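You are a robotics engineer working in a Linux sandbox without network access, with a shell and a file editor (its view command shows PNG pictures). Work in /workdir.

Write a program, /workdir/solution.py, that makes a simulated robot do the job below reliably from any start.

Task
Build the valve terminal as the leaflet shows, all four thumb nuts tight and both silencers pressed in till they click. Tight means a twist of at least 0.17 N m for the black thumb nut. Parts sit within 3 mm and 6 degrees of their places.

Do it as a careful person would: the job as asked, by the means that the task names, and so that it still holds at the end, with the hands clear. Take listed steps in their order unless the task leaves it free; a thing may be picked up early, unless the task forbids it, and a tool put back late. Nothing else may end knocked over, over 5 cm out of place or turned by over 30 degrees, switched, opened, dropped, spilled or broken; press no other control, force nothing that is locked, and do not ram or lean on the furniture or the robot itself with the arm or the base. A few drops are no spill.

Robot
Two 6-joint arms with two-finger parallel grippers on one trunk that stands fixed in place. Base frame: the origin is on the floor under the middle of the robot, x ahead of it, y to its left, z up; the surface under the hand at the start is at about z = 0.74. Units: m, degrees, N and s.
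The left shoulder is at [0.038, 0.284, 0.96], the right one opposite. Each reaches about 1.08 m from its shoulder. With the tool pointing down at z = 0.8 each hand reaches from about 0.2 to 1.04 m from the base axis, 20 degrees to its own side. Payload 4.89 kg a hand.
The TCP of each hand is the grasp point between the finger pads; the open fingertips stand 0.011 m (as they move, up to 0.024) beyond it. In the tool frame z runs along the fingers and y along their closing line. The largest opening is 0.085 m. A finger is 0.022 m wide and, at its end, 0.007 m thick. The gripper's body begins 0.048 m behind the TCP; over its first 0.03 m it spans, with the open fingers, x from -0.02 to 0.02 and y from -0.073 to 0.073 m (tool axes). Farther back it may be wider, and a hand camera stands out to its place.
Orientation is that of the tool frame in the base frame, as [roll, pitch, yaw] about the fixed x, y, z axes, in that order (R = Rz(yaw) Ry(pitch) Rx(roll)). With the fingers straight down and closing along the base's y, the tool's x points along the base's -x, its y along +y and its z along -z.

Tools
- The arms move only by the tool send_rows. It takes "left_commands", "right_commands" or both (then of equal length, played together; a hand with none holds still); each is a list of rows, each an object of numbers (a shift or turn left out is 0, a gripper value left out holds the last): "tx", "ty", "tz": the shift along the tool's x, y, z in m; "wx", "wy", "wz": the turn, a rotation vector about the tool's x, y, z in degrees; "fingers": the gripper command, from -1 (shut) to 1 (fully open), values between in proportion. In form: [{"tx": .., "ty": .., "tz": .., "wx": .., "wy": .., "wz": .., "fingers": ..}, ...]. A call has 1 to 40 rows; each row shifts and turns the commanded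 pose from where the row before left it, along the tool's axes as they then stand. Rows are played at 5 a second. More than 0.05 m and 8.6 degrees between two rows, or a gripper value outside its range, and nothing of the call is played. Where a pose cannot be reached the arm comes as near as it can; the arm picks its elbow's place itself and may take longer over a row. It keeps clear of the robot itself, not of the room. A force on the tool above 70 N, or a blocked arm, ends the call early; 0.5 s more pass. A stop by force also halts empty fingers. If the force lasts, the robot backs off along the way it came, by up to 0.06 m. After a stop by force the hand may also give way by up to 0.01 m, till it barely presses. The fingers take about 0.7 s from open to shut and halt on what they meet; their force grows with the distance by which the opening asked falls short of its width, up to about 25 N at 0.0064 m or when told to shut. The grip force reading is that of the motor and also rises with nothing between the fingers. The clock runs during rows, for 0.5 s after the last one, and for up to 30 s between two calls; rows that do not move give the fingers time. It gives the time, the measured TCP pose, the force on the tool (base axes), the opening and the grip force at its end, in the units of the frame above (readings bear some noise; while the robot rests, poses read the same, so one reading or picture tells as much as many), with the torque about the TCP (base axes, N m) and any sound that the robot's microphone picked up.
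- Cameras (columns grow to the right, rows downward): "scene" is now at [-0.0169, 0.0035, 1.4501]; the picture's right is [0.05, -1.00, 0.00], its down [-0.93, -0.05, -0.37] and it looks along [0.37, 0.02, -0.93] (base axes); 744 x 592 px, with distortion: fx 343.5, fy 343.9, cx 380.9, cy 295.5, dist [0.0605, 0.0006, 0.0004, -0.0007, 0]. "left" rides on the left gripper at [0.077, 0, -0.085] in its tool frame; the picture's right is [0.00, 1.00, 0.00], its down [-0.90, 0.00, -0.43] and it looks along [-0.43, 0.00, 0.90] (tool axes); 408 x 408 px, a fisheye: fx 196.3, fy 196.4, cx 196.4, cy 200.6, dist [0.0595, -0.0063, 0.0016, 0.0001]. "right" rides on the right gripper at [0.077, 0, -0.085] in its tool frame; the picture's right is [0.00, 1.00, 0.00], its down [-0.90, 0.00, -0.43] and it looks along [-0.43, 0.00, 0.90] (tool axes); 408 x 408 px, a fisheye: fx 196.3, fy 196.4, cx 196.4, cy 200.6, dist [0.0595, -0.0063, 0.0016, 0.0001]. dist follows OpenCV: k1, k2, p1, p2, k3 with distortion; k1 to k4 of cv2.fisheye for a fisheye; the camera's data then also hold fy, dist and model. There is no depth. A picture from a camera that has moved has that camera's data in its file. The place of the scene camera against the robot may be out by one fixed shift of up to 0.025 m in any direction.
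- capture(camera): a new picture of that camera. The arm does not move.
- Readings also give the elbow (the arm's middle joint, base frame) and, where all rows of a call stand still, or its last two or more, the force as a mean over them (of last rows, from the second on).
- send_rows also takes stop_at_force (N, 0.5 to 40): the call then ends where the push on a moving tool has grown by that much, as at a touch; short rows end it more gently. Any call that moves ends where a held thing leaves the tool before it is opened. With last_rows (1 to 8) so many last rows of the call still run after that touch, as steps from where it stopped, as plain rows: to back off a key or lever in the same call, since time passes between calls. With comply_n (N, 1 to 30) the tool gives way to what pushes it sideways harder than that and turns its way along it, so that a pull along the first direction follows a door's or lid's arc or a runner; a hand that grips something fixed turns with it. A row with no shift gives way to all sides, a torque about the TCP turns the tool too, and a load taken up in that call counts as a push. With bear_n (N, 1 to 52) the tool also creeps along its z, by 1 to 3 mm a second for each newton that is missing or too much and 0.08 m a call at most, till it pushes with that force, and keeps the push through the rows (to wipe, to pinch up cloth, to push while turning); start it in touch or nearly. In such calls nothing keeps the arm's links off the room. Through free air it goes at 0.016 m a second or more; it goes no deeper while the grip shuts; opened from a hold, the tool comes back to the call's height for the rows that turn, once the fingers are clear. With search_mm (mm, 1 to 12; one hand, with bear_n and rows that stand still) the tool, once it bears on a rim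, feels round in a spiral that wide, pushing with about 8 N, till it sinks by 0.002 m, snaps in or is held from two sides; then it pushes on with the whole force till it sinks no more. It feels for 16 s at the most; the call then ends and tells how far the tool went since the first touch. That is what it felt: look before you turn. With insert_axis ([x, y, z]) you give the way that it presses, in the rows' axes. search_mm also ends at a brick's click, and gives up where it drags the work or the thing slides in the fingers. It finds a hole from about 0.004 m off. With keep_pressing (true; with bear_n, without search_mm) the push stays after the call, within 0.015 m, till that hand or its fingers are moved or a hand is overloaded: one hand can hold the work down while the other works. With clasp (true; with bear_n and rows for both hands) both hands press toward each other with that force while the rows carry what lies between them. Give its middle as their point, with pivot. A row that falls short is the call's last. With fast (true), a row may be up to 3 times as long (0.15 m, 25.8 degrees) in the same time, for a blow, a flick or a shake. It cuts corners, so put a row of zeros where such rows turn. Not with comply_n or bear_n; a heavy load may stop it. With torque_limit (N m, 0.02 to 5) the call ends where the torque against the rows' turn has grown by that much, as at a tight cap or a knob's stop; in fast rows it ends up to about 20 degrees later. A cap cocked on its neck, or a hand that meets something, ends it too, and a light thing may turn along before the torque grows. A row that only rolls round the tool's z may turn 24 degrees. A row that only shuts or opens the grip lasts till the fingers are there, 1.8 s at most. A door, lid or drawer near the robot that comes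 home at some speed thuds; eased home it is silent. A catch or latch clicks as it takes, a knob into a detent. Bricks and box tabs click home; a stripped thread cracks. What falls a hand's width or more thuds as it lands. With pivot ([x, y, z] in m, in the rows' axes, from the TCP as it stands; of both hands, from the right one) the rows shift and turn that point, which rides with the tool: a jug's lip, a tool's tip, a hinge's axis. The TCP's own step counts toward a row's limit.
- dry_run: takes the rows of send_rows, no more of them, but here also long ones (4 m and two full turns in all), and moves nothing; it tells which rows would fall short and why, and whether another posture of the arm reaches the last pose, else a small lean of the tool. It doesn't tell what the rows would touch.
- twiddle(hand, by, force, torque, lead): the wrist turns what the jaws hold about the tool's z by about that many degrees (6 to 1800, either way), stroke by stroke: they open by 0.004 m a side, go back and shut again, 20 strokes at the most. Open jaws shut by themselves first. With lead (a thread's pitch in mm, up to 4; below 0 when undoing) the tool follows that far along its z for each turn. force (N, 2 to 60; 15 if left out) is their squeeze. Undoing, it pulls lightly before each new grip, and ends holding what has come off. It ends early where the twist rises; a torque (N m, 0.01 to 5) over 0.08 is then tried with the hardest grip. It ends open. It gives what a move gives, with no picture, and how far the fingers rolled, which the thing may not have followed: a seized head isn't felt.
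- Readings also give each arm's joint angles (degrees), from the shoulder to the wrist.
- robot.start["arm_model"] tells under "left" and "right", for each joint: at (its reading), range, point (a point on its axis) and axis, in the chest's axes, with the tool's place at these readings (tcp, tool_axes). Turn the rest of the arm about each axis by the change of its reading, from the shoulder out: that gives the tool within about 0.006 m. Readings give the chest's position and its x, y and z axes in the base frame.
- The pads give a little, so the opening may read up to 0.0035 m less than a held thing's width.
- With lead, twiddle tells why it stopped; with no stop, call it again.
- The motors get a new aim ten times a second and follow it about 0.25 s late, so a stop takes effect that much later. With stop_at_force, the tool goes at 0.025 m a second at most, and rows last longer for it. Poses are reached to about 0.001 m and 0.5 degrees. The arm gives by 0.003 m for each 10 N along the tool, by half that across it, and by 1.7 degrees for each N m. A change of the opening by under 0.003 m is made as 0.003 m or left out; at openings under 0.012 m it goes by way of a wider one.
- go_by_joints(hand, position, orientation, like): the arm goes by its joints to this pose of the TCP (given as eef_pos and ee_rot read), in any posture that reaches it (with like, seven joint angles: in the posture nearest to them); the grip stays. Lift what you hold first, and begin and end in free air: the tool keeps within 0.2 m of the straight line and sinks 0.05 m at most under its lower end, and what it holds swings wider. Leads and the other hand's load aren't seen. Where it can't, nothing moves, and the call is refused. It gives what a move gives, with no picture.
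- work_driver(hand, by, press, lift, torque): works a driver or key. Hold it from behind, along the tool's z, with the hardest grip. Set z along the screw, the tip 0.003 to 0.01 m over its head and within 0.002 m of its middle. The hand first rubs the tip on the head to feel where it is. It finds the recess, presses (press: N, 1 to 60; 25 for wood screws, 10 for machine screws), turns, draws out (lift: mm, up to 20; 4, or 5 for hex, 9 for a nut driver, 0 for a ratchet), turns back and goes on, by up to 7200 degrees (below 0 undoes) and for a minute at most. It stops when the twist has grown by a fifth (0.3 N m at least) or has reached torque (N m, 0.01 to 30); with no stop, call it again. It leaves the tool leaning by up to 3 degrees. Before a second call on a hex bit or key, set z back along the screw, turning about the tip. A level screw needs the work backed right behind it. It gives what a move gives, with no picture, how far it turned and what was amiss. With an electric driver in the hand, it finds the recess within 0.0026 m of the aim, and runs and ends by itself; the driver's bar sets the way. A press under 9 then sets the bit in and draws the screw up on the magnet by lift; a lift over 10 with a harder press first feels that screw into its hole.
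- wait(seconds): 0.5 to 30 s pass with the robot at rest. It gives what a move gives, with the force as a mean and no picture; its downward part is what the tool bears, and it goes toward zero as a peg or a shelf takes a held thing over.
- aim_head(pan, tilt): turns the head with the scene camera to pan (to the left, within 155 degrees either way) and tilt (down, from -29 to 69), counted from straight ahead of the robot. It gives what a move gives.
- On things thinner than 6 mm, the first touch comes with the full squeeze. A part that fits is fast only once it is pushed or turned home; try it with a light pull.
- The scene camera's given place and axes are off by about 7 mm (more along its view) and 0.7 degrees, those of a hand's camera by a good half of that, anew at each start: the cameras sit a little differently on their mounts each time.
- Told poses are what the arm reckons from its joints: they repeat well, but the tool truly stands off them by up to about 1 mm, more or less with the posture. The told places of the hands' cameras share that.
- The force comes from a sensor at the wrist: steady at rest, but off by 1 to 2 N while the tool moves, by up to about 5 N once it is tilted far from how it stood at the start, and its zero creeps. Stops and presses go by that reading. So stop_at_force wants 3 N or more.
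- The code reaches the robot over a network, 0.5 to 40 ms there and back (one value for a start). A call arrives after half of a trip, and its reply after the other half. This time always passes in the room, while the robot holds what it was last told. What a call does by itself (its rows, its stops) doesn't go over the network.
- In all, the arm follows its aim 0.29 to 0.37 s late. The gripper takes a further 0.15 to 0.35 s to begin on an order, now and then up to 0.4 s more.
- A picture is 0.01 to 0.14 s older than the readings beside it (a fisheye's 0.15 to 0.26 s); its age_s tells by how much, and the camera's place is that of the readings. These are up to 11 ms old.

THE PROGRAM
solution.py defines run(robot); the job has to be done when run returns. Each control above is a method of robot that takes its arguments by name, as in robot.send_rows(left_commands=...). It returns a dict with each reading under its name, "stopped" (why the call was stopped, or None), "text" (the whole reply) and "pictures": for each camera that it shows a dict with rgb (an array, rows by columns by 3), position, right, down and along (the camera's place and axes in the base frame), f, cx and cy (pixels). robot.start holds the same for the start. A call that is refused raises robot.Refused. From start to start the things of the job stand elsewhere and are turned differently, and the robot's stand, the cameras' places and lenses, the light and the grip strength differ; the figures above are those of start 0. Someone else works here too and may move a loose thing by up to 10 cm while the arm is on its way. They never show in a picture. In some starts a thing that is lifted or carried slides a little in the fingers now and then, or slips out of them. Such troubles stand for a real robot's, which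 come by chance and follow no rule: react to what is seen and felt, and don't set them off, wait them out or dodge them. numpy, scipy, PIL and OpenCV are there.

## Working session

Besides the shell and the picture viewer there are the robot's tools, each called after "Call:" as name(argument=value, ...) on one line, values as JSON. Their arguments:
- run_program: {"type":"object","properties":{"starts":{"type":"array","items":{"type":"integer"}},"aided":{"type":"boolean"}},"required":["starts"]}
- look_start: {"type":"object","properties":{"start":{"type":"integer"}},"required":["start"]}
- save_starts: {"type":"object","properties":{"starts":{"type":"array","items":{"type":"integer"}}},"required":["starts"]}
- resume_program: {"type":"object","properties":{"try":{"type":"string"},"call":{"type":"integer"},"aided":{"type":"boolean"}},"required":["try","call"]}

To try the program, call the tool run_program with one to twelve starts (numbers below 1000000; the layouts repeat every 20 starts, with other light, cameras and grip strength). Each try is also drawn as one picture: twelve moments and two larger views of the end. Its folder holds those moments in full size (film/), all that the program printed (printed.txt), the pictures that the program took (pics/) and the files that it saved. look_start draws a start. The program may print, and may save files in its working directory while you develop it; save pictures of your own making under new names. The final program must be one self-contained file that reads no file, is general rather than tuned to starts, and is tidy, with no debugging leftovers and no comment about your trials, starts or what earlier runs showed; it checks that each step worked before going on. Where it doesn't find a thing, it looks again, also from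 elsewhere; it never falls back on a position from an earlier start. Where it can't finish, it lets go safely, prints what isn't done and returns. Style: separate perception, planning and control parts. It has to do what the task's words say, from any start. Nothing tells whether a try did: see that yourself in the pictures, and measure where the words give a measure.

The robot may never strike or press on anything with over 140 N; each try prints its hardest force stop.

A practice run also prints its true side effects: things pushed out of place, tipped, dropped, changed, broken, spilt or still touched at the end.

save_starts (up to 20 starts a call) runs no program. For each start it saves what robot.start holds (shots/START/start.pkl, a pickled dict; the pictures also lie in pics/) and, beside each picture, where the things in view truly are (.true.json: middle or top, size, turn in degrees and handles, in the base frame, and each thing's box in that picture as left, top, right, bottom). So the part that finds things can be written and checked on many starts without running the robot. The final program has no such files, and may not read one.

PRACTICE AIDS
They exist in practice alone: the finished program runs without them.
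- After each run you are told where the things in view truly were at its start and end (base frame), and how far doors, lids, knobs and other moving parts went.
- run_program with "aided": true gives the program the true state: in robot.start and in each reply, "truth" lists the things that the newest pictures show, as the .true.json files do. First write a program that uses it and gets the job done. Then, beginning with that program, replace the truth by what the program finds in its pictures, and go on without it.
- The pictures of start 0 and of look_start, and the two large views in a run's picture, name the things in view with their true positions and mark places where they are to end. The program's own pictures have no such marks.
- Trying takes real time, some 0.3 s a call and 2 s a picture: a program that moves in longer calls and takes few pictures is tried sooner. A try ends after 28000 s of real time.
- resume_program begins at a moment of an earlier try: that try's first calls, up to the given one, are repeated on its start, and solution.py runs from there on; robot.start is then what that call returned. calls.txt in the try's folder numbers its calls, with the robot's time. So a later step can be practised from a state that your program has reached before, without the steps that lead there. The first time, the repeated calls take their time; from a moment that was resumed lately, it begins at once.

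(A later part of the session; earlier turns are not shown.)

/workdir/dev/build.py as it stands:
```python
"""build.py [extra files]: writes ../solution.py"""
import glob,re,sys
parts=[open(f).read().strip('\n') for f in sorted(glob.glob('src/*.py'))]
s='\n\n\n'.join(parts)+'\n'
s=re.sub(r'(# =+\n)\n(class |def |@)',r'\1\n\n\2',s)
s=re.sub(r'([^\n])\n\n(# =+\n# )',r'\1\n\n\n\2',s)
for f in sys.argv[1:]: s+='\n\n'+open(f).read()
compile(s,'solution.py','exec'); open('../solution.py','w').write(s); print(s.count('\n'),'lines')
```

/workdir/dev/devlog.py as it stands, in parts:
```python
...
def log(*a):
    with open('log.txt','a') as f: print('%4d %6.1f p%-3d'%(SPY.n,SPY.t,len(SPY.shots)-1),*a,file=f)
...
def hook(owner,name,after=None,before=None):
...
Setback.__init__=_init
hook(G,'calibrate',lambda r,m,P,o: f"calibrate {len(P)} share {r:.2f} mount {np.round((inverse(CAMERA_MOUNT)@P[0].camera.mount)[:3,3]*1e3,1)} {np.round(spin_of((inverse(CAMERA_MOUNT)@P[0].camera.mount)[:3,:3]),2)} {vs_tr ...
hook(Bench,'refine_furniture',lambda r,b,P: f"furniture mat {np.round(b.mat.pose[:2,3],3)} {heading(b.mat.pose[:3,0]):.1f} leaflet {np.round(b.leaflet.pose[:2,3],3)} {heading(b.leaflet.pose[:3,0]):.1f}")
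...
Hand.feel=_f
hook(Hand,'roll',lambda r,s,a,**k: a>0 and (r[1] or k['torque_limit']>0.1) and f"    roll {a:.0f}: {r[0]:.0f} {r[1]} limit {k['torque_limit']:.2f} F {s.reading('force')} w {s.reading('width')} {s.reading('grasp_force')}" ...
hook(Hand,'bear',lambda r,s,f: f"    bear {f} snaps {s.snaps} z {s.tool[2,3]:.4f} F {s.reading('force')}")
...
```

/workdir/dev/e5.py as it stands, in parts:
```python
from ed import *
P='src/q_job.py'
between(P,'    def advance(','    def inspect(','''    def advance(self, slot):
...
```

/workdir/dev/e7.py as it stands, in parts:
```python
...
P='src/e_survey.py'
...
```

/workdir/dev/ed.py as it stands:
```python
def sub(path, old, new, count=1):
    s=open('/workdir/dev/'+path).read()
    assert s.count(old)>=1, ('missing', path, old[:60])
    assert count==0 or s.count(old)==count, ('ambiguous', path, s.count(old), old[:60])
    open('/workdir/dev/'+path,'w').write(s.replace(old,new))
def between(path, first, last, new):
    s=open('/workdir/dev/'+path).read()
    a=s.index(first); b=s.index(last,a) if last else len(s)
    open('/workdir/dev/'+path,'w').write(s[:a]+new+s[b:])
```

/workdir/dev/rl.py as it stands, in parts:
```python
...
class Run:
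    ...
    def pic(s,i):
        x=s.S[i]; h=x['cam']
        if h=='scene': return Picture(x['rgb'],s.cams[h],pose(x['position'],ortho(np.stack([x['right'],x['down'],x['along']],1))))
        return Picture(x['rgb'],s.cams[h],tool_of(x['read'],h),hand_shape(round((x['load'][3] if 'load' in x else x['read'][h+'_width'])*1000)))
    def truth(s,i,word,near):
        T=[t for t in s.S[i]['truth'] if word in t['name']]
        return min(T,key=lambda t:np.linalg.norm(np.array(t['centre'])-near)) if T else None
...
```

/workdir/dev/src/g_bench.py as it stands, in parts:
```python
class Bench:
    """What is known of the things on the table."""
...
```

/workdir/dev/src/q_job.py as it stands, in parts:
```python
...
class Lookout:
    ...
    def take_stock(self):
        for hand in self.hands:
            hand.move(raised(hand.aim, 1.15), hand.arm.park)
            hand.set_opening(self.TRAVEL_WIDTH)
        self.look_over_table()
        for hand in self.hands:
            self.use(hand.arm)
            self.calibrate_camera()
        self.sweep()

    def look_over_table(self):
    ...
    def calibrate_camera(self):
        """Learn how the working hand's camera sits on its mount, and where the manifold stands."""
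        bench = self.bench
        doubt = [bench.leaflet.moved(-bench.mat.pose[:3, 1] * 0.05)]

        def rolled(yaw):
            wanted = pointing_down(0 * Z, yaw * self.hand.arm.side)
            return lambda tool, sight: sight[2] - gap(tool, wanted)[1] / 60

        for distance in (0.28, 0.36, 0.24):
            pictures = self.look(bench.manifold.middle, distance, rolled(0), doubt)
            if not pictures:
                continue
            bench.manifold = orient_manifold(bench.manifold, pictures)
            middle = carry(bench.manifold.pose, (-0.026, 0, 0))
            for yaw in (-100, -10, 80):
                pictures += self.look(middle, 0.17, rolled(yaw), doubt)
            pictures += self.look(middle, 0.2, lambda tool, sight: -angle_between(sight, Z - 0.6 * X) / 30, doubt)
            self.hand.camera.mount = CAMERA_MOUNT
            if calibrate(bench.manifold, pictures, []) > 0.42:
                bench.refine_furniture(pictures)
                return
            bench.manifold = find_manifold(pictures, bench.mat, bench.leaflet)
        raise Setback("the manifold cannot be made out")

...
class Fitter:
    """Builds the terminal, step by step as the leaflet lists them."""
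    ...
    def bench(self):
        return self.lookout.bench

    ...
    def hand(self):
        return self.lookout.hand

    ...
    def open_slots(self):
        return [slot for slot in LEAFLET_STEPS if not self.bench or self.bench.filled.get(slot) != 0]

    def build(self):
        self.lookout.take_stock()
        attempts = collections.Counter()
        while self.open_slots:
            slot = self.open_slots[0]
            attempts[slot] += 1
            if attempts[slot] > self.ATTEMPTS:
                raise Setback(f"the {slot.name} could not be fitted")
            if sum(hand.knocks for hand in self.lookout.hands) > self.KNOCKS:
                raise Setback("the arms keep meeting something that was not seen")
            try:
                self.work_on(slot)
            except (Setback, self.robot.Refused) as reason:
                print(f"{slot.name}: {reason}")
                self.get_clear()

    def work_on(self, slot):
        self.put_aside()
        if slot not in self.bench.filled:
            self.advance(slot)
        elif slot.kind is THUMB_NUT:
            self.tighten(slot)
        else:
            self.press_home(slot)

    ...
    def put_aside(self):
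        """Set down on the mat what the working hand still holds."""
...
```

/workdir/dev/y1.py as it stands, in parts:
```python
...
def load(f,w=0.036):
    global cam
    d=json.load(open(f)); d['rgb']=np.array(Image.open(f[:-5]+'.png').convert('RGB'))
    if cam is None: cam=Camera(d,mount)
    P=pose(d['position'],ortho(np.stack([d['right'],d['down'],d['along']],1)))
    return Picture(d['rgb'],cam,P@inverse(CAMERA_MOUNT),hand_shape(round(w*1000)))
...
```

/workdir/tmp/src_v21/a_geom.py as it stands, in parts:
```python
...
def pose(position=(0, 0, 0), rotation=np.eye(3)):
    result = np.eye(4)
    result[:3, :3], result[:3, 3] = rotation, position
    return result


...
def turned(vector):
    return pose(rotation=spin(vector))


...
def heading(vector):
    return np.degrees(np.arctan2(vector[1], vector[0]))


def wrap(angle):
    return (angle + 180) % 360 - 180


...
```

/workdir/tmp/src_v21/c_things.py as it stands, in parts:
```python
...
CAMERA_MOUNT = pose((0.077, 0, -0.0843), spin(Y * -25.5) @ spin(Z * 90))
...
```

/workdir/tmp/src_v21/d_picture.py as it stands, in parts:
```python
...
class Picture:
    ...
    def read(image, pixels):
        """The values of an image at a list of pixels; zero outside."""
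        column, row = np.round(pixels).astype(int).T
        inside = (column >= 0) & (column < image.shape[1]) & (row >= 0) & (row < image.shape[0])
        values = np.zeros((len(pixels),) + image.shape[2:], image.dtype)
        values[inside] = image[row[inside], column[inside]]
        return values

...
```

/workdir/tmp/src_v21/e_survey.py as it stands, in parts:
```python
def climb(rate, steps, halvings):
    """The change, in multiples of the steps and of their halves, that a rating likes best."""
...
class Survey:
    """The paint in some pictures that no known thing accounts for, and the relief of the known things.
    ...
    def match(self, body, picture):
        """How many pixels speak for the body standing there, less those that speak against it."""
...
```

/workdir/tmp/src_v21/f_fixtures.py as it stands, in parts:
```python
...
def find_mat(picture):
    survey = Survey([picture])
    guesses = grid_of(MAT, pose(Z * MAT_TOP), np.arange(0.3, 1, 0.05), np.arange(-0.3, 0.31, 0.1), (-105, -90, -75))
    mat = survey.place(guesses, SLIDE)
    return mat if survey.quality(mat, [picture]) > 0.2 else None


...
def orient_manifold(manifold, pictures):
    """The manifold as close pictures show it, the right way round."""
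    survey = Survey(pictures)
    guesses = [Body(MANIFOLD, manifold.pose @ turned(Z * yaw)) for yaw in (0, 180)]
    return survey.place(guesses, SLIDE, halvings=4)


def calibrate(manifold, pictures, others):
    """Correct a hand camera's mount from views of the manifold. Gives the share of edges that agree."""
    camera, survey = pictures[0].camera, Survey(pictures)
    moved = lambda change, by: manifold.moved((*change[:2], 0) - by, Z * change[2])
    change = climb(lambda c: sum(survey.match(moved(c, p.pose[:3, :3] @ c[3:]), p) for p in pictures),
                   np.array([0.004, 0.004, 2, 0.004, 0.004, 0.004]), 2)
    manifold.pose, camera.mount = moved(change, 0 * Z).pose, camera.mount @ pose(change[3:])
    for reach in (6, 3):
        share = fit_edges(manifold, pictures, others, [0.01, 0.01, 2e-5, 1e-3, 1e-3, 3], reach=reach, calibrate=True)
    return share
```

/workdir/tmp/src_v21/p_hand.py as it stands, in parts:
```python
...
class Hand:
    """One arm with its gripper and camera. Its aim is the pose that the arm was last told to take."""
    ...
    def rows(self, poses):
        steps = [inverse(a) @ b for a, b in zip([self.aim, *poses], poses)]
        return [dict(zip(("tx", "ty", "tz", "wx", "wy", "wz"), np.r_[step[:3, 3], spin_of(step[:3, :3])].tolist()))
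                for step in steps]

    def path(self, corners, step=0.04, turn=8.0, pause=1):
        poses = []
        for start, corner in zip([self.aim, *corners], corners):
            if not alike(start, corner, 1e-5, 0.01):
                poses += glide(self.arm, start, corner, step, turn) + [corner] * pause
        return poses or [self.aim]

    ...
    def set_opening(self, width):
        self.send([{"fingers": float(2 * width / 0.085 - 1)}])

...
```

View /workdir/tmp/a.png

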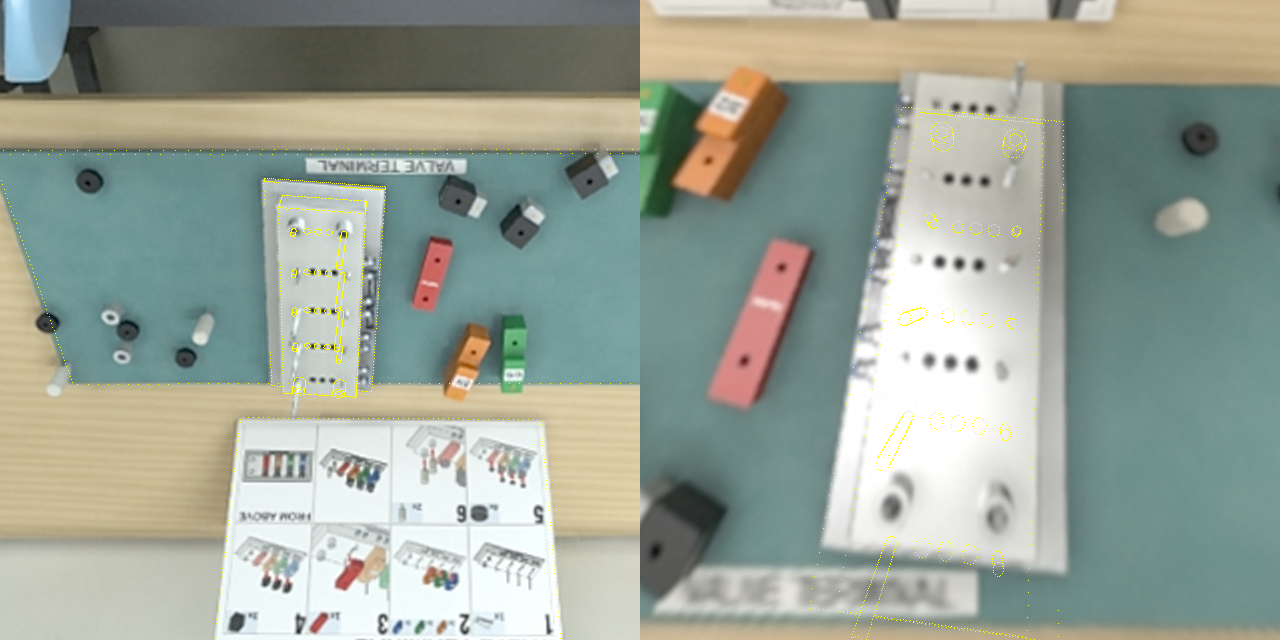

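```bash
cd /workdir/dev; cat > /tmp/e.py <<'EOF'
exec(open('ed.py').read())
between('src/f_fixtures.py','def calibrate(',None,'''def calibrate(manifold, pictures):
    """Correct a hand camera's mount and the manifold's pose, tried both ways round, from views of the manifold.

    Gives the share of the edges that agree."""
    camera, survey, trials = pictures[0].camera, Survey(pictures), []
    moved = lambda change, by: manifold.moved((*change[:2], 0) - by, Z * change[2])
    for _ in range(2):
        camera.mount = CAMERA_MOUNT
        change = climb(lambda c: sum(survey.match(moved(c, p.pose[:3, :3] @ c[3:]), p) for p in pictures),
                       np.array([0.004, 0.004, 2, 0.004, 0.004, 0.004]), 2)
        manifold.pose, camera.mount = moved(change, 0 * Z).pose, camera.mount @ pose(change[3:])
        for reach in (6, 3):
            share = fit_edges(manifold, pictures, [], [0.01, 0.01, 2e-5, 1e-3, 1e-3, 3], reach=reach, calibrate=True)
        trials.append((share, manifold.pose, camera.mount))
        manifold.pose = manifold.pose @ turned(Z * 180)
    share, manifold.pose, camera.mount = max(trials, key=lambda trial: trial[0])
    return share
''')
sub('src/q_job.py','''            self.hand.camera.mount = CAMERA_MOUNT
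            if calibrate(bench.manifold, pictures, []) > 0.42:''','''            if calibrate(bench.manifold, pictures) > 0.42:''')
sub('devlog.py',"lambda r,m,P,o: f\"calibrate","lambda r,m,P: f\"calibrate")
EOF
python /tmp/e.py; cat > /tmp/v.py <<'EOF'
import sys; sys.path.insert(0,'/workdir/dev')
exec(open('rl.py').read())
_fe=fit_edges; SH=[]
def fit_edges(*a,**k):
    SH.append(round(float(_fe(*a,**k)),2)); return SH[-1]
for name in sys.argv[1:]:
    r=Run(name); p=r.pic(0); b=Bench(p,find_mat(p)); r.cams[r.S[1]['cam']].mount=CAMERA_MOUNT; P=[r.pic(i) for i in range(1,6)]; m=orient_manifold(b.manifold,P[:1]); SH.clear(); t0=time.time()
    s=calibrate(m,P); t=r.truth(0,'manifold',0*Z); print(name,SH,np.round((m.middle-t['centre'])*1e3,1),round(wrap(heading(m.pose[:3,0])-t['yaw']),1),round(time.time()-t0,1),flush=True)
EOF
export OMP_NUM_THREADS=1; python /tmp/v.py 027_start114 027_start101 027_start102 027_start103 027_start105 > /tmp/1.txt & python /tmp/v.py 027_start107 027_start108 027_start110 027_start111 027_start116 > /tmp/2.txt; wait; cat /tmp/1.txt /tmp/2.txt
```

```text
027_start114 [0.29, 0.29, 0.57, 0.57] [-0.1  0.7 -0.1] -0.5 4.7
027_start101 [0.6, 0.6, 0.3, 0.3] [ 0.2 -0.2 -0.1] 0.4 4.2
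027_start102 [0.56, 0.56, 0.23, 0.24] [ 0.5 -0.8 -0.1] 0.2 4.2
027_start103 [0.66, 0.65, 0.23, 0.28] [-0.3 -0.1 -0.1] -0.1 4.1
027_start105 [0.65, 0.65, 0.31, 0.31] [ 0.9  0.3 -0.1] -0.2 3.2
027_start107 [0.71, 0.71, 0.36, 0.36] [ 0.3 -0.  -0.1] -0.2 4.0
027_start108 [0.59, 0.6, 0.27, 0.27] [ 0.2  0.2 -0.1] 0.5 3.8
027_start110 [0.67, 0.67, 0.22, 0.22] [ 0.3 -0.1 -0.1] 0.4 3.7
027_start111 [0.55, 0.55, 0.32, 0.33] [ 0.1  0.6 -0.1] 0.2 2.5
027_start116 [0.57, 0.56, 0.33, 0.33] [ 0.   0.3 -0.1] -0.4 3.5
```

```bash
cd /workdir/dev; cat > /tmp/e.py <<'EOF'
exec(open('ed.py').read())
f='src/q_job.py'
sub(f,'''        self.lookout.take_stock()
        attempts = collections.Counter()''','''        attempts = collections.Counter()''')
sub(f,'''        self.put_aside()
        if slot not in self.bench.filled:''','''        if not self.lookout.sweeps:
            self.lookout.take_stock()
        self.put_aside()
        if slot not in self.bench.filled:''')
sub(f,'''            hand.set_opening(self.TRAVEL_WIDTH)
        self.look_over_table()
''','''            hand.set_opening(self.TRAVEL_WIDTH)
        self.hand = None
        self.look_over_table()
''')
sub('devlog.py','''hook(Hand,'roll',lambda r,s,a,**k: a>0 and (r[1] or k['torque_limit']>0.1) and f"    roll {a:.0f}: {r[0]:.0f} {r[1]} limit''','''TURN=[0]
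hook(Fitter,'screw',lambda r,*a: f'    screwed {TURN[0]/360:.2f}',lambda *a: TURN.__setitem__(0,0) or '    screw')
hook(Hand,'roll',lambda r,s,a,**k: a>0 and (TURN.__setitem__(0,TURN[0]+r[0]) or r[1] or k['torque_limit']>0.1) and f"    roll {a:.0f}: {r[0]:.0f} {r[1]} turns {TURN[0]/360:.2f} limit''')
EOF
python /tmp/e.py; cat > dropper2.py <<'EOF'

# ---- development harness: lets go of parts somewhere on the way, to practise getting them back
_co=Fitter.carry_over; _send=Hand.send; RNG=None; DROPS=collections.Counter(); ARMED=[False]
def _carry(s,frame,height):
    global RNG
    RNG=RNG or np.random.default_rng(int(abs(s.robot.start['left_eef_pos'][0])*1e4+abs(s.robot.start['right_eef_pos'][1])*1e7))
    slot=s.open_slots[0]; ARMED[0]=DROPS[slot]<1 and RNG.random()<0.6
    if ARMED[0]: DROPS[slot]+=1
    try: return _co(s,frame,height)
    finally: ARMED[0]=False
def _s(s,rows,**o):
    if ARMED[0] and s.load and len(rows)>5:
        ARMED[0]=False; k=int(RNG.integers(0,len(rows)-3)); rows=[dict(r) for r in rows[:k+5]]; rows[k]['fingers']=float(2*(s.width+0.006)/0.085-1); log('DROP',s.load.kind.name,k)
    return _send(s,rows,**o)
Fitter.carry_over=_carry; Hand.send=_s
EOF
python build.py devlog.py dropper2.py; cp -r src ../tmp/src_v22
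```

```text
2277 lines
```

Call:
run_program(starts=[121,122,123,125,127,128,130,134], aided=true)

```text
start 121: the program ran to its end; ended at 3245 s after 2363 calls; force stops 0; side effects: vt blue was dropped, not set down; vt blank was dropped, not set down; vt coil2 was dropped, not set down; vt green was dropped, not set down; picture: runs/028_start121/film.png
truly, at the start (base frame, m): valve manifold middle [0.52, 0.049, 0.806], turned 96.0 degrees; blue valve middle [0.656, 0.231, 0.774], turned 141.0 degrees; solenoid coil middle [0.522, 0.401, 0.767], turned -25.0 degrees; green valve middle [0.671, -0.032, 0.774], turned 60.0 degrees; solenoid coil middle [0.615, 0.39, 0.767], turned -120.0 degrees; orange valve middle [0.63, 0.479, 0.772], turned -10.0 degrees; solenoid coil middle [0.396, 0.191, 0.767], turned 28.0 degrees; red blanking plate middle [0.664, -0.321, 0.76], turned -12.0 degrees; black thumb nut middle [0.559, -0.26, 0.759], turned -105.0 degrees; black thumb nut middle [0.396, -0.032, 0.759], turned -149.0 degrees; black thumb nut middle [0.59, -0.192, 0.759], turned -157.0 degrees; black thumb nut middle [0.438, -0.258, 0.759], turned 144.0 degrees; white silencer middle [0.465, -0.201, 0.779], turned 4.0 degrees; white silencer middle [0.687, 0.046, 0.779], turned -78.0 degrees; valve terminal leaflet middle [0.83, 0.185, 0.873], turned -91.0 degrees; valve terminal board middle [0.542, 0.063, 0.755], turned -88.0 degrees
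truly, at the end (base frame, m): valve manifold middle [0.52, 0.049, 0.806], turned 96.0 degrees; blue valve middle [0.532, -0.055, 0.812], turned 96.0 degrees; solenoid coil middle [0.501, -0.058, 0.835], turned 96.0 degrees; green valve middle [0.526, -0.003, 0.812], turned 96.0 degrees; solenoid coil middle [0.496, -0.007, 0.835], turned 96.0 degrees; orange valve middle [0.521, 0.049, 0.812], turned 96.0 degrees; solenoid coil middle [0.347, -0.071, 0.755], turned 76.0 degrees; red blanking plate middle [0.515, 0.101, 0.798], turned 96.0 degrees; black thumb nut middle [0.559, -0.26, 0.759], turned -105.0 degrees; black thumb nut middle [0.396, -0.032, 0.759], turned -149.0 degrees; black thumb nut middle [0.59, -0.192, 0.759], turned -157.0 degrees; black thumb nut middle [0.438, -0.258, 0.759], turned 144.0 degrees; white silencer middle [0.465, -0.201, 0.779], turned 4.0 degrees; white silencer middle [0.685, 0.098, 0.761], turned -168.0 degrees
blue valve: the blue valve slipped out of the fingers
green valve: the green valve slipped out of the fingers
green valve: there is no way to carry the green valve
green valve: there is no way to carry the green valve
green valve: there is no way to carry the green valve
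green valve: there is no way to carry the green valve
green valve: there is no way to carry the green valve
green valve: there is no way to carry the green valve
green valve: there is no way to carry the green valve
green valve: there is no way to carry the green valve
green valve: there is no way to carry the green valve
green valve: there is no way to carry the green valve
green valve: the green valve slipped out of the fingers
green valve: the green valve is no longer where it was seen
orange valve: the orange valve slipped out of the fingers
red plate: the red plate slipped out of the fingers
coil on the blue valve: the coil slipped out of the fingers
coil on the green valve: the coil slipped out of the fingers
coil on the green valve: the coil slipped out of the fingers
coil on the green valve: the coil slipped out of the fingers
coil on the orange valve: no coil can be found
coil on the orange valve: no coil can be found
coil on the orange valve: no coil can be found
coil on the orange valve: no coil can be found
coil on the orange valve: no coil can be found
coil on the orange valve: no coil can be found
coil on the orange valve: no coil can be found
coil on the orange valve: no coil can be found
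coil on the orange valve: no coil can be found
coil on the orange valve: no coil can be found
coil on the orange valve: no coil can be found
coil on the orange valve: no coil can be found
coil on the orange valve: no coil can be found
coil on the orange valve: no coil can be found
coil on the orange valve: no coil can be found
coil on the orange valve: no coil can be found
coil on the orange valve: no coil can be found
coil on the orange valve: no coil can be found
coil on the orange valve: no coil can be found
coil on the orange valve: no coil can be found
Stopping: the coil on the orange valve could not be fitted
Not done: coil on the orange valve, thumb nut on the red plate, thumb nut on the blue valve, thumb nut on the green valve, thumb nut on the orange valve, silencer 1, silencer 2

start 122: the program ran to its end; ended at 4763 s after 2629 calls; force stops 0; side effects: none; picture: runs/028_start122/film.png
truly, at the start (base frame, m): valve manifold middle [0.437, -0.139, 0.806], turned -89.0 degrees; blue valve middle [0.451, 0.136, 0.774], turned -84.0 degrees; solenoid coil middle [0.242, -0.149, 0.767], turned -135.0 degrees; green valve middle [0.333, 0.192, 0.774], turned -87.0 degrees; solenoid coil middle [0.242, 0.152, 0.767], turned -39.0 degrees; orange valve middle [0.472, 0.243, 0.774], turned -22.0 degrees; solenoid coil middle [0.54, 0.186, 0.767], turned -97.0 degrees; red blanking plate middle [0.416, -0.371, 0.76], turned -46.0 degrees; black thumb nut middle [0.244, -0.068, 0.759], turned -5.0 degrees; black thumb nut middle [0.311, -0.167, 0.759], turned 163.0 degrees; black thumb nut middle [0.539, -0.281, 0.759], turned 76.0 degrees; black thumb nut middle [0.259, -0.239, 0.759], turned 80.0 degrees; white silencer middle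 [0.53, -0.157, 0.779], turned -50.0 degrees; white silencer middle [0.488, -0.546, 0.767], turned -143.0 degrees; valve terminal leaflet middle [0.672, -0.185, 0.873], turned -91.0 degrees; valve terminal board middle [0.387, -0.141, 0.755], turned -89.0 degrees
truly, at the end (base frame, m): valve manifold middle [0.438, -0.14, 0.806], turned -89.0 degrees; blue valve middle [0.435, -0.036, 0.812], turned -89.0 degrees; solenoid coil middle [0.468, -0.088, 0.835], turned -101.0 degrees; green valve middle [0.436, -0.087, 0.812], turned -89.0 degrees; solenoid coil middle [0.468, -0.14, 0.835], turned -89.0 degrees; orange valve middle [0.438, -0.14, 0.812], turned -89.0 degrees; solenoid coil middle [0.467, -0.036, 0.835], turned -89.0 degrees; red blanking plate middle [0.439, -0.192, 0.798], turned -90.0 degrees; black thumb nut middle [0.46, -0.087, 0.857], turned -22.0 degrees; black thumb nut middle [0.463, -0.191, 0.813], turned 140.0 degrees; black thumb nut middle [0.459, -0.035, 0.857], turned 146.0 degrees; black thumb nut middle [0.462, -0.139, 0.857], turned 101.0 degrees; white silencer middle [0.415, -0.25, 0.82], turned 102.0 degrees; white silencer middle [0.465, -0.249, 0.82], turned -131.0 degrees
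blue valve: the blue valve slipped out of the fingers
green valve: the green valve slipped out of the fingers
coil on the blue valve: the coil slipped out of the fingers
coil on the green valve: the coil slipped out of the fingers
coil on the orange valve: the coil slipped out of the fingers
coil on the orange valve: the coil slipped out of the fingers
coil on the orange valve: the coil did not come between the fingers
thumb nut on the red plate: the thumb nut slipped out of the fingers
thumb nut on the red plate: the thumb nut is no longer where it was seen
thumb nut on the red plate: the thumb nut did not come between the fingers
thumb nut on the red plate: the thumb nut did not come between the fingers
thumb nut on the red plate: the thumb nut has moved
thumb nut on the red plate: the thumb nut has moved
thumb nut on the red plate: the thumb nut did not come between the fingers
thumb nut on the red plate: the thumb nut is no longer where it was seen
thumb nut on the blue valve: the thumb nut slipped out of the fingers
thumb nut on the orange valve: the thumb nut slipped out of the fingers
thumb nut on the orange valve: the thumb nut did not come between the fingers
thumb nut on the orange valve: the thumb nut did not come between the fingers
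silencer 1: the silencer slipped out of the fingers
silencer 2: the silencer slipped out of the fingers
The valve terminal is built.

start 123: the program ran to its end; ended at 2718 s after 1641 calls; force stops 0; side effects: none; picture: runs/028_start123/film.png
truly, at the start (base frame, m): valve manifold middle [0.583, 0.08, 0.806], turned -90.0 degrees; blue valve middle [0.634, 0.297, 0.774], turned 95.0 degrees; solenoid coil middle [0.592, 0.347, 0.767], turned 80.0 degrees; green valve middle [0.409, 0.226, 0.774], turned -141.0 degrees; solenoid coil middle [0.487, 0.235, 0.767], turned -177.0 degrees; orange valve middle [0.461, 0.31, 0.774], turned -100.0 degrees; solenoid coil middle [0.435, 0.117, 0.767], turned 107.0 degrees; red blanking plate middle [0.393, -0.116, 0.76], turned -26.0 degrees; black thumb nut middle [0.451, -0.33, 0.752], turned 111.0 degrees; black thumb nut middle [0.632, -0.279, 0.759], turned 34.0 degrees; black thumb nut middle [0.544, -0.132, 0.759], turned 15.0 degrees; black thumb nut middle [0.487, 0.019, 0.759], turned 36.0 degrees; white silencer middle [0.688, -0.165, 0.779], turned -88.0 degrees; white silencer middle [0.406, -0.015, 0.779], turned 77.0 degrees; valve terminal board middle [0.533, 0.08, 0.755], turned -90.0 degrees
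truly, at the end (base frame, m): valve manifold middle [0.583, 0.08, 0.806], turned -90.0 degrees; blue valve middle [0.584, 0.183, 0.812], turned -90.0 degrees; solenoid coil middle [0.615, 0.079, 0.835], turned -90.0 degrees; green valve middle [0.584, 0.131, 0.812], turned -90.0 degrees; solenoid coil middle [0.614, 0.184, 0.835], turned -90.0 degrees; orange valve middle [0.584, 0.079, 0.812], turned -90.0 degrees; solenoid coil middle [0.614, 0.131, 0.835], turned -90.0 degrees; red blanking plate middle [0.584, 0.027, 0.798], turned -90.0 degrees; black thumb nut middle [0.607, 0.08, 0.857], turned -102.0 degrees; black thumb nut middle [0.607, 0.132, 0.857], turned 64.0 degrees; black thumb nut middle [0.607, 0.028, 0.813], turned -9.0 degrees; black thumb nut middle [0.607, 0.184, 0.857], turned 56.0 degrees; white silencer middle [0.608, -0.03, 0.82], turned -76.0 degrees; white silencer middle [0.558, -0.03, 0.82], turned 95.0 degrees
green valve: the green valve slipped out of the fingers
orange valve: the orange valve slipped out of the fingers
red plate: the red plate slipped out of the fingers
coil on the blue valve: the coil slipped out of the fingers
coil on the orange valve: the coil slipped out of the fingers
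thumb nut on the red plate: the thumb nut slipped out of the fingers
thumb nut on the blue valve: the thumb nut slipped out of the fingers
thumb nut on the green valve: the thumb nut slipped out of the fingers
thumb nut on the orange valve: the thumb nut slipped out of the fingers
silencer 2: the silencer slipped out of the fingers
The valve terminal is built.

start 125: the program ran to its end; ended at 3616 s after 2447 calls; force stops 0; side effects: vt nut3 on the floor; picture: runs/028_start125/film.png
truly, at the start (base frame, m): valve manifold middle [0.433, -0.02, 0.806], turned -90.0 degrees; blue valve middle [0.532, 0.296, 0.774], turned -2.0 degrees; solenoid coil middle [0.251, 0.269, 0.767], turned 50.0 degrees; green valve middle [0.402, 0.236, 0.774], turned -25.0 degrees; solenoid coil middle [0.286, 0.111, 0.767], turned -18.0 degrees; orange valve middle [0.308, 0.358, 0.774], turned -99.0 degrees; solenoid coil middle [0.391, 0.394, 0.763], turned -172.0 degrees; red blanking plate middle [0.264, -0.238, 0.76], turned -136.0 degrees; black thumb nut middle [0.277, -0.367, 0.759], turned -151.0 degrees; black thumb nut middle [0.49, -0.218, 0.759], turned -16.0 degrees; black thumb nut middle [0.556, -0.362, 0.75], turned 121.0 degrees; black thumb nut middle [0.328, -0.15, 0.759], turned 0.0 degrees; white silencer middle [0.279, -0.104, 0.779], turned -164.0 degrees; white silencer middle [0.524, -0.309, 0.779], turned 52.0 degrees; valve terminal leaflet middle [0.686, -0.097, 0.873], turned -92.0 degrees; valve terminal board middle [0.383, -0.02, 0.755], turned -90.0 degrees
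truly, at the end (base frame, m): valve manifold middle [0.433, -0.02, 0.806], turned -90.0 degrees; blue valve middle [0.434, 0.083, 0.812], turned -90.0 degrees; solenoid coil middle [0.465, 0.031, 0.835], turned -90.0 degrees; green valve middle [0.433, 0.032, 0.812], turned -90.0 degrees; solenoid coil middle [0.465, 0.084, 0.835], turned -90.0 degrees; orange valve middle [0.433, -0.021, 0.812], turned -90.0 degrees; solenoid coil middle [0.464, -0.02, 0.835], turned -90.0 degrees; red blanking plate middle [0.433, -0.072, 0.798], turned -90.0 degrees; black thumb nut middle [0.457, 0.032, 0.857], turned -176.0 degrees; black thumb nut middle [0.457, -0.072, 0.813], turned 51.0 degrees; black thumb nut middle [0.457, 0.084, 0.857], turned 134.0 degrees; white silencer middle [0.279, -0.104, 0.779], turned -164.0 degrees; white silencer middle [0.524, -0.309, 0.779], turned 52.0 degrees
blue valve: the blue valve slipped out of the fingers
green valve: the green valve slipped out of the fingers
green valve: the green valve slipped out of the fingers
orange valve: the orange valve slipped out of the fingers
red plate: the red plate slipped out of the fingers
red plate: the red plate slipped out of the fingers
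coil on the green valve: the coil slipped out of the fingers
coil on the orange valve: the coil slipped out of the fingers
thumb nut on the red plate: the thumb nut slipped out of the fingers
thumb nut on the blue valve: the thumb nut slipped out of the fingers
thumb nut on the orange valve: the thumb nut is no longer where it was seen
thumb nut on the orange valve: no thumb nut can be found
thumb nut on the orange valve: no thumb nut can be found
thumb nut on the orange valve: no thumb nut can be found
thumb nut on the orange valve: no thumb nut can be found
thumb nut on the orange valve: no thumb nut can be found
thumb nut on the orange valve: no thumb nut can be found
thumb nut on the orange valve: no thumb nut can be found
thumb nut on the orange valve: no thumb nut can be found
thumb nut on the orange valve: no thumb nut can be found
thumb nut on the orange valve: no thumb nut can be found
thumb nut on the orange valve: no thumb nut can be found
thumb nut on the orange valve: no thumb nut can be found
thumb nut on the orange valve: no thumb nut can be found
thumb nut on the orange valve: no thumb nut can be found
thumb nut on the orange valve: no thumb nut can be found
thumb nut on the orange valve: no thumb nut can be found
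thumb nut on the orange valve: no thumb nut can be found
thumb nut on the orange valve: no thumb nut can be found
thumb nut on the orange valve: no thumb nut can be found
Stopping: the thumb nut on the orange valve could not be fitted
Not done: thumb nut on the orange valve, silencer 1, silencer 2

start 127: the program ran to its end; ended at 2350 s after 1496 calls; force stops 0; side effects: vt blank was dropped, not set down; vt coil0 was dropped, not set down; vt coil2 was dropped, not set down; picture: runs/028_start127/film.png
truly, at the start (base frame, m): valve manifold middle [0.439, -0.016, 0.806], turned 20.0 degrees; blue valve middle [0.428, 0.213, 0.774], turned -5.0 degrees; solenoid coil middle [0.333, 0.193, 0.767], turned -101.0 degrees; green valve middle [0.583, 0.157, 0.774], turned -128.0 degrees; solenoid coil middle [0.451, 0.355, 0.767], turned 135.0 degrees; orange valve middle [0.356, 0.334, 0.774], turned 91.0 degrees; solenoid coil middle [0.495, 0.177, 0.767], turned 22.0 degrees; red blanking plate middle [0.463, -0.403, 0.76], turned 116.0 degrees; black thumb nut middle [0.525, -0.189, 0.759], turned -21.0 degrees; black thumb nut middle [0.468, -0.294, 0.759], turned -67.0 degrees; black thumb nut middle [0.32, -0.308, 0.759], turned -132.0 degrees; black thumb nut middle [0.315, -0.411, 0.759], turned -130.0 degrees; white silencer middle [0.505, -0.327, 0.779], turned -94.0 degrees; white silencer middle [0.323, -0.209, 0.779], turned 98.0 degrees; valve terminal board middle [0.451, -0.037, 0.755], turned -93.0 degrees; valve terminal leaflet middle [0.79, -0.084, 0.873], turned -100.0 degrees
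truly, at the end (base frame, m): valve manifold middle [0.44, -0.016, 0.806], turned 20.0 degrees; blue valve middle [0.342, -0.051, 0.812], turned 19.0 degrees; solenoid coil middle [0.332, -0.021, 0.835], turned 19.0 degrees; green valve middle [0.39, -0.033, 0.812], turned 20.0 degrees; solenoid coil middle [0.429, 0.014, 0.835], turned 20.0 degrees; orange valve middle [0.44, -0.015, 0.812], turned 19.0 degrees; solenoid coil middle [0.38, -0.004, 0.835], turned 19.0 degrees; red blanking plate middle [0.489, 0.002, 0.798], turned 20.0 degrees; black thumb nut middle [0.481, 0.025, 0.813], turned -24.0 degrees; black thumb nut middle [0.383, -0.011, 0.857], turned -90.0 degrees; black thumb nut middle [0.334, -0.028, 0.857], turned -150.0 degrees; black thumb nut middle [0.432, 0.007, 0.857], turned -147.0 degrees; white silencer middle [0.552, -0.002, 0.82], turned -94.0 degrees; white silencer middle [0.535, 0.045, 0.82], turned 98.0 degrees
green valve: the green valve slipped out of the fingers
orange valve: the orange valve slipped out of the fingers
red plate: the red plate slipped out of the fingers
coil on the blue valve: the coil slipped out of the fingers
coil on the green valve: the coil slipped out of the fingers
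The valve terminal is built.

start 128: the program ran to its end; ended at 2585 s after 1561 calls; force stops 0; side effects: none; picture: runs/028_start128/film.png
truly, at the start (base frame, m): valve manifold middle [0.512, 0.051, 0.806], turned 174.0 degrees; blue valve middle [0.431, 0.41, 0.774], turned -9.0 degrees; solenoid coil middle [0.588, 0.405, 0.767], turned -86.0 degrees; green valve middle [0.626, 0.276, 0.774], turned 101.0 degrees; solenoid coil middle [0.635, 0.329, 0.767], turned 96.0 degrees; orange valve middle [0.352, 0.404, 0.774], turned -172.0 degrees; solenoid coil middle [0.4, 0.187, 0.767], turned -34.0 degrees; red blanking plate middle [0.385, -0.073, 0.76], turned -86.0 degrees; black thumb nut middle [0.642, -0.076, 0.759], turned 159.0 degrees; black thumb nut middle [0.605, -0.17, 0.759], turned -6.0 degrees; black thumb nut middle [0.604, -0.319, 0.759], turned 105.0 degrees; black thumb nut middle [0.589, -0.241, 0.759], turned 90.0 degrees; white silencer middle [0.408, -0.318, 0.779], turned -48.0 degrees; white silencer middle [0.362, -0.165, 0.779], turned 6.0 degrees; valve terminal leaflet middle [0.817, -0.076, 0.873], turned -97.0 degrees; valve terminal board middle [0.483, 0.01, 0.755], turned -89.0 degrees
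truly, at the end (base frame, m): valve manifold middle [0.512, 0.051, 0.806], turned 174.0 degrees; blue valve middle [0.616, 0.04, 0.812], turned 174.0 degrees; solenoid coil middle [0.509, 0.02, 0.835], turned 175.0 degrees; green valve middle [0.564, 0.046, 0.812], turned 174.0 degrees; solenoid coil middle [0.561, 0.015, 0.835], turned 174.0 degrees; orange valve middle [0.512, 0.052, 0.812], turned 174.0 degrees; solenoid coil middle [0.613, 0.01, 0.835], turned 175.0 degrees; red blanking plate middle [0.461, 0.056, 0.798], turned 175.0 degrees; black thumb nut middle [0.458, 0.032, 0.813], turned 140.0 degrees; black thumb nut middle [0.614, 0.017, 0.857], turned -42.0 degrees; black thumb nut middle [0.51, 0.027, 0.857], turned 127.0 degrees; black thumb nut middle [0.562, 0.022, 0.857], turned 69.0 degrees; white silencer middle [0.405, 0.087, 0.82], turned -102.0 degrees; white silencer middle [0.4, 0.037, 0.82], turned 36.0 degrees
green valve: the green valve slipped out of the fingers
orange valve: the orange valve slipped out of the fingers
red plate: the red plate slipped out of the fingers
coil on the blue valve: the coil slipped out of the fingers
coil on the orange valve: the coil slipped out of the fingers
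thumb nut on the blue valve: the thumb nut slipped out of the fingers
thumb nut on the orange valve: the thumb nut slipped out of the fingers
silencer 1: the silencer slipped out of the fingers
silencer 2: the silencer slipped out of the fingers
The valve terminal is built.

start 130: the program ran to its end; ended at 2725 s after 1575 calls; force stops 0; side effects: none; picture: runs/028_start130/film.png
truly, at the start (base frame, m): valve manifold middle [0.736, -0.053, 0.806], turned -89.0 degrees; blue valve middle [0.601, 0.074, 0.774], turned -129.0 degrees; solenoid coil middle [0.658, 0.313, 0.767], turned 68.0 degrees; green valve middle [0.752, 0.157, 0.774], turned -93.0 degrees; solenoid coil middle [0.827, 0.114, 0.767], turned 3.0 degrees; orange valve middle [0.759, 0.311, 0.774], turned -148.0 degrees; solenoid coil middle [0.572, 0.339, 0.767], turned -167.0 degrees; red blanking plate middle [0.828, -0.443, 0.76], turned 102.0 degrees; black thumb nut middle [0.535, -0.252, 0.759], turned 136.0 degrees; black thumb nut middle [0.842, -0.357, 0.759], turned -16.0 degrees; black thumb nut middle [0.556, -0.161, 0.759], turned 153.0 degrees; black thumb nut middle [0.785, -0.316, 0.759], turned 68.0 degrees; white silencer middle [0.613, -0.068, 0.779], turned -153.0 degrees; white silencer middle [0.855, -0.183, 0.767], turned 37.0 degrees; valve terminal board middle [0.686, -0.054, 0.755], turned -89.0 degrees
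truly, at the end (base frame, m): valve manifold middle [0.737, -0.053, 0.806], turned -89.0 degrees; blue valve middle [0.735, 0.051, 0.812], turned -89.0 degrees; solenoid coil middle [0.766, -0.001, 0.835], turned -89.0 degrees; green valve middle [0.736, -0.001, 0.812], turned -90.0 degrees; solenoid coil middle [0.766, 0.051, 0.835], turned -89.0 degrees; orange valve middle [0.737, -0.054, 0.812], turned -89.0 degrees; solenoid coil middle [0.768, -0.053, 0.835], turned -89.0 degrees; red blanking plate middle [0.737, -0.105, 0.798], turned -89.0 degrees; black thumb nut middle [0.76, -0.001, 0.857], turned 145.0 degrees; black thumb nut middle [0.761, -0.053, 0.857], turned -24.0 degrees; black thumb nut middle [0.762, -0.105, 0.813], turned 126.0 degrees; black thumb nut middle [0.758, 0.051, 0.857], turned 49.0 degrees; white silencer middle [0.764, -0.163, 0.82], turned -152.0 degrees; white silencer middle [0.714, -0.164, 0.82], turned -153.0 degrees
coil on the blue valve: the coil has slid too far in the fingers
coil on the blue valve: the coil slipped out of the fingers
coil on the green valve: the coil slipped out of the fingers
coil on the green valve: the coil slipped out of the fingers
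coil on the green valve: the coil slipped out of the fingers
coil on the orange valve: the coil slipped out of the fingers
coil on the orange valve: the coil did not come between the fingers
thumb nut on the green valve: the thumb nut slipped out of the fingers
thumb nut on the orange valve: the thumb nut slipped out of the fingers
thumb nut on the orange valve: the thumb nut slipped out of the fingers
silencer 1: the silencer slipped out of the fingers
The valve terminal is built.

start 134: the program ran to its end; ended at 3045 s after 1843 calls; force stops 0; side effects: none; picture: runs/028_start134/film.png
truly, at the start (base frame, m): valve manifold middle [0.475, -0.092, 0.806], turned 176.0 degrees; blue valve middle [0.581, 0.41, 0.753], turned -86.0 degrees; solenoid coil middle [0.316, 0.203, 0.767], turned 36.0 degrees; green valve middle [0.553, 0.139, 0.774], turned 91.0 degrees; solenoid coil middle [0.345, 0.069, 0.767], turned -24.0 degrees; orange valve middle [0.565, 0.082, 0.774], turned 70.0 degrees; solenoid coil middle [0.374, 0.136, 0.767], turned 54.0 degrees; red blanking plate middle [0.445, 0.038, 0.76], turned 77.0 degrees; black thumb nut middle [0.511, -0.427, 0.759], turned 133.0 degrees; black thumb nut middle [0.327, -0.328, 0.759], turned 109.0 degrees; black thumb nut middle [0.566, -0.269, 0.759], turned 111.0 degrees; black thumb nut middle [0.523, -0.332, 0.759], turned 174.0 degrees; white silencer middle [0.503, -0.231, 0.779], turned 70.0 degrees; white silencer middle [0.581, -0.422, 0.779], turned 161.0 degrees; valve terminal leaflet middle [0.785, -0.014, 0.873], turned -91.0 degrees; valve terminal board middle [0.46, -0.034, 0.755], turned -90.0 degrees
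truly, at the end (base frame, m): valve manifold middle [0.474, -0.091, 0.806], turned 176.0 degrees; blue valve middle [0.578, -0.099, 0.812], turned 176.0 degrees; solenoid coil middle [0.472, -0.122, 0.835], turned 176.0 degrees; green valve middle [0.526, -0.096, 0.812], turned 175.0 degrees; solenoid coil middle [0.576, -0.13, 0.835], turned 175.0 degrees; orange valve middle [0.474, -0.091, 0.812], turned 175.0 degrees; solenoid coil middle [0.524, -0.126, 0.835], turned 175.0 degrees; red blanking plate middle [0.422, -0.088, 0.798], turned 176.0 degrees; black thumb nut middle [0.473, -0.115, 0.857], turned 91.0 degrees; black thumb nut middle [0.524, -0.119, 0.857], turned 84.0 degrees; black thumb nut middle [0.421, -0.111, 0.813], turned 98.0 degrees; black thumb nut middle [0.576, -0.123, 0.857], turned 157.0 degrees; white silencer middle [0.363, -0.107, 0.82], turned 60.0 degrees; white silencer middle [0.367, -0.058, 0.82], turned 165.0 degrees
blue valve: the blue valve slipped out of the fingers
blue valve: the blue valve slipped out of the fingers
green valve: the green valve slipped out of the fingers
orange valve: the orange valve slipped out of the fingers
orange valve: the orange valve slipped out of the fingers
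red plate: the red plate slipped out of the fingers
coil on the blue valve: the coil slipped out of the fingers
coil on the green valve: the coil slipped out of the fingers
coil on the orange valve: the coil slipped out of the fingers
thumb nut on the red plate: the thumb nut slipped out of the fingers
thumb nut on the orange valve: the thumb nut slipped out of the fingers
silencer 1: the silencer slipped out of the fingers
The valve terminal is built.
```

```bash
cd /workdir/dev; wc -l src/*.py; ls /workdir/runs | tail -20
```

```text
   111 src/a_geom.py
   123 src/b_shapes.py
   154 src/c_things.py
   206 src/d_picture.py
   274 src/e_survey.py
    56 src/f_fixtures.py
   163 src/g_bench.py
    70 src/k_arm.py
    91 src/l_space.py
   206 src/m_grasps.py
   167 src/p_hand.py
   524 src/q_job.py
  2145 total
026_start55
026_start58
027_start101
027_start102
027_start103
027_start105
027_start107
027_start108
027_start110
027_start111
027_start114
027_start116
028_start121
028_start122
028_start123
028_start125
028_start127
028_start128
028_start130
028_start134
```

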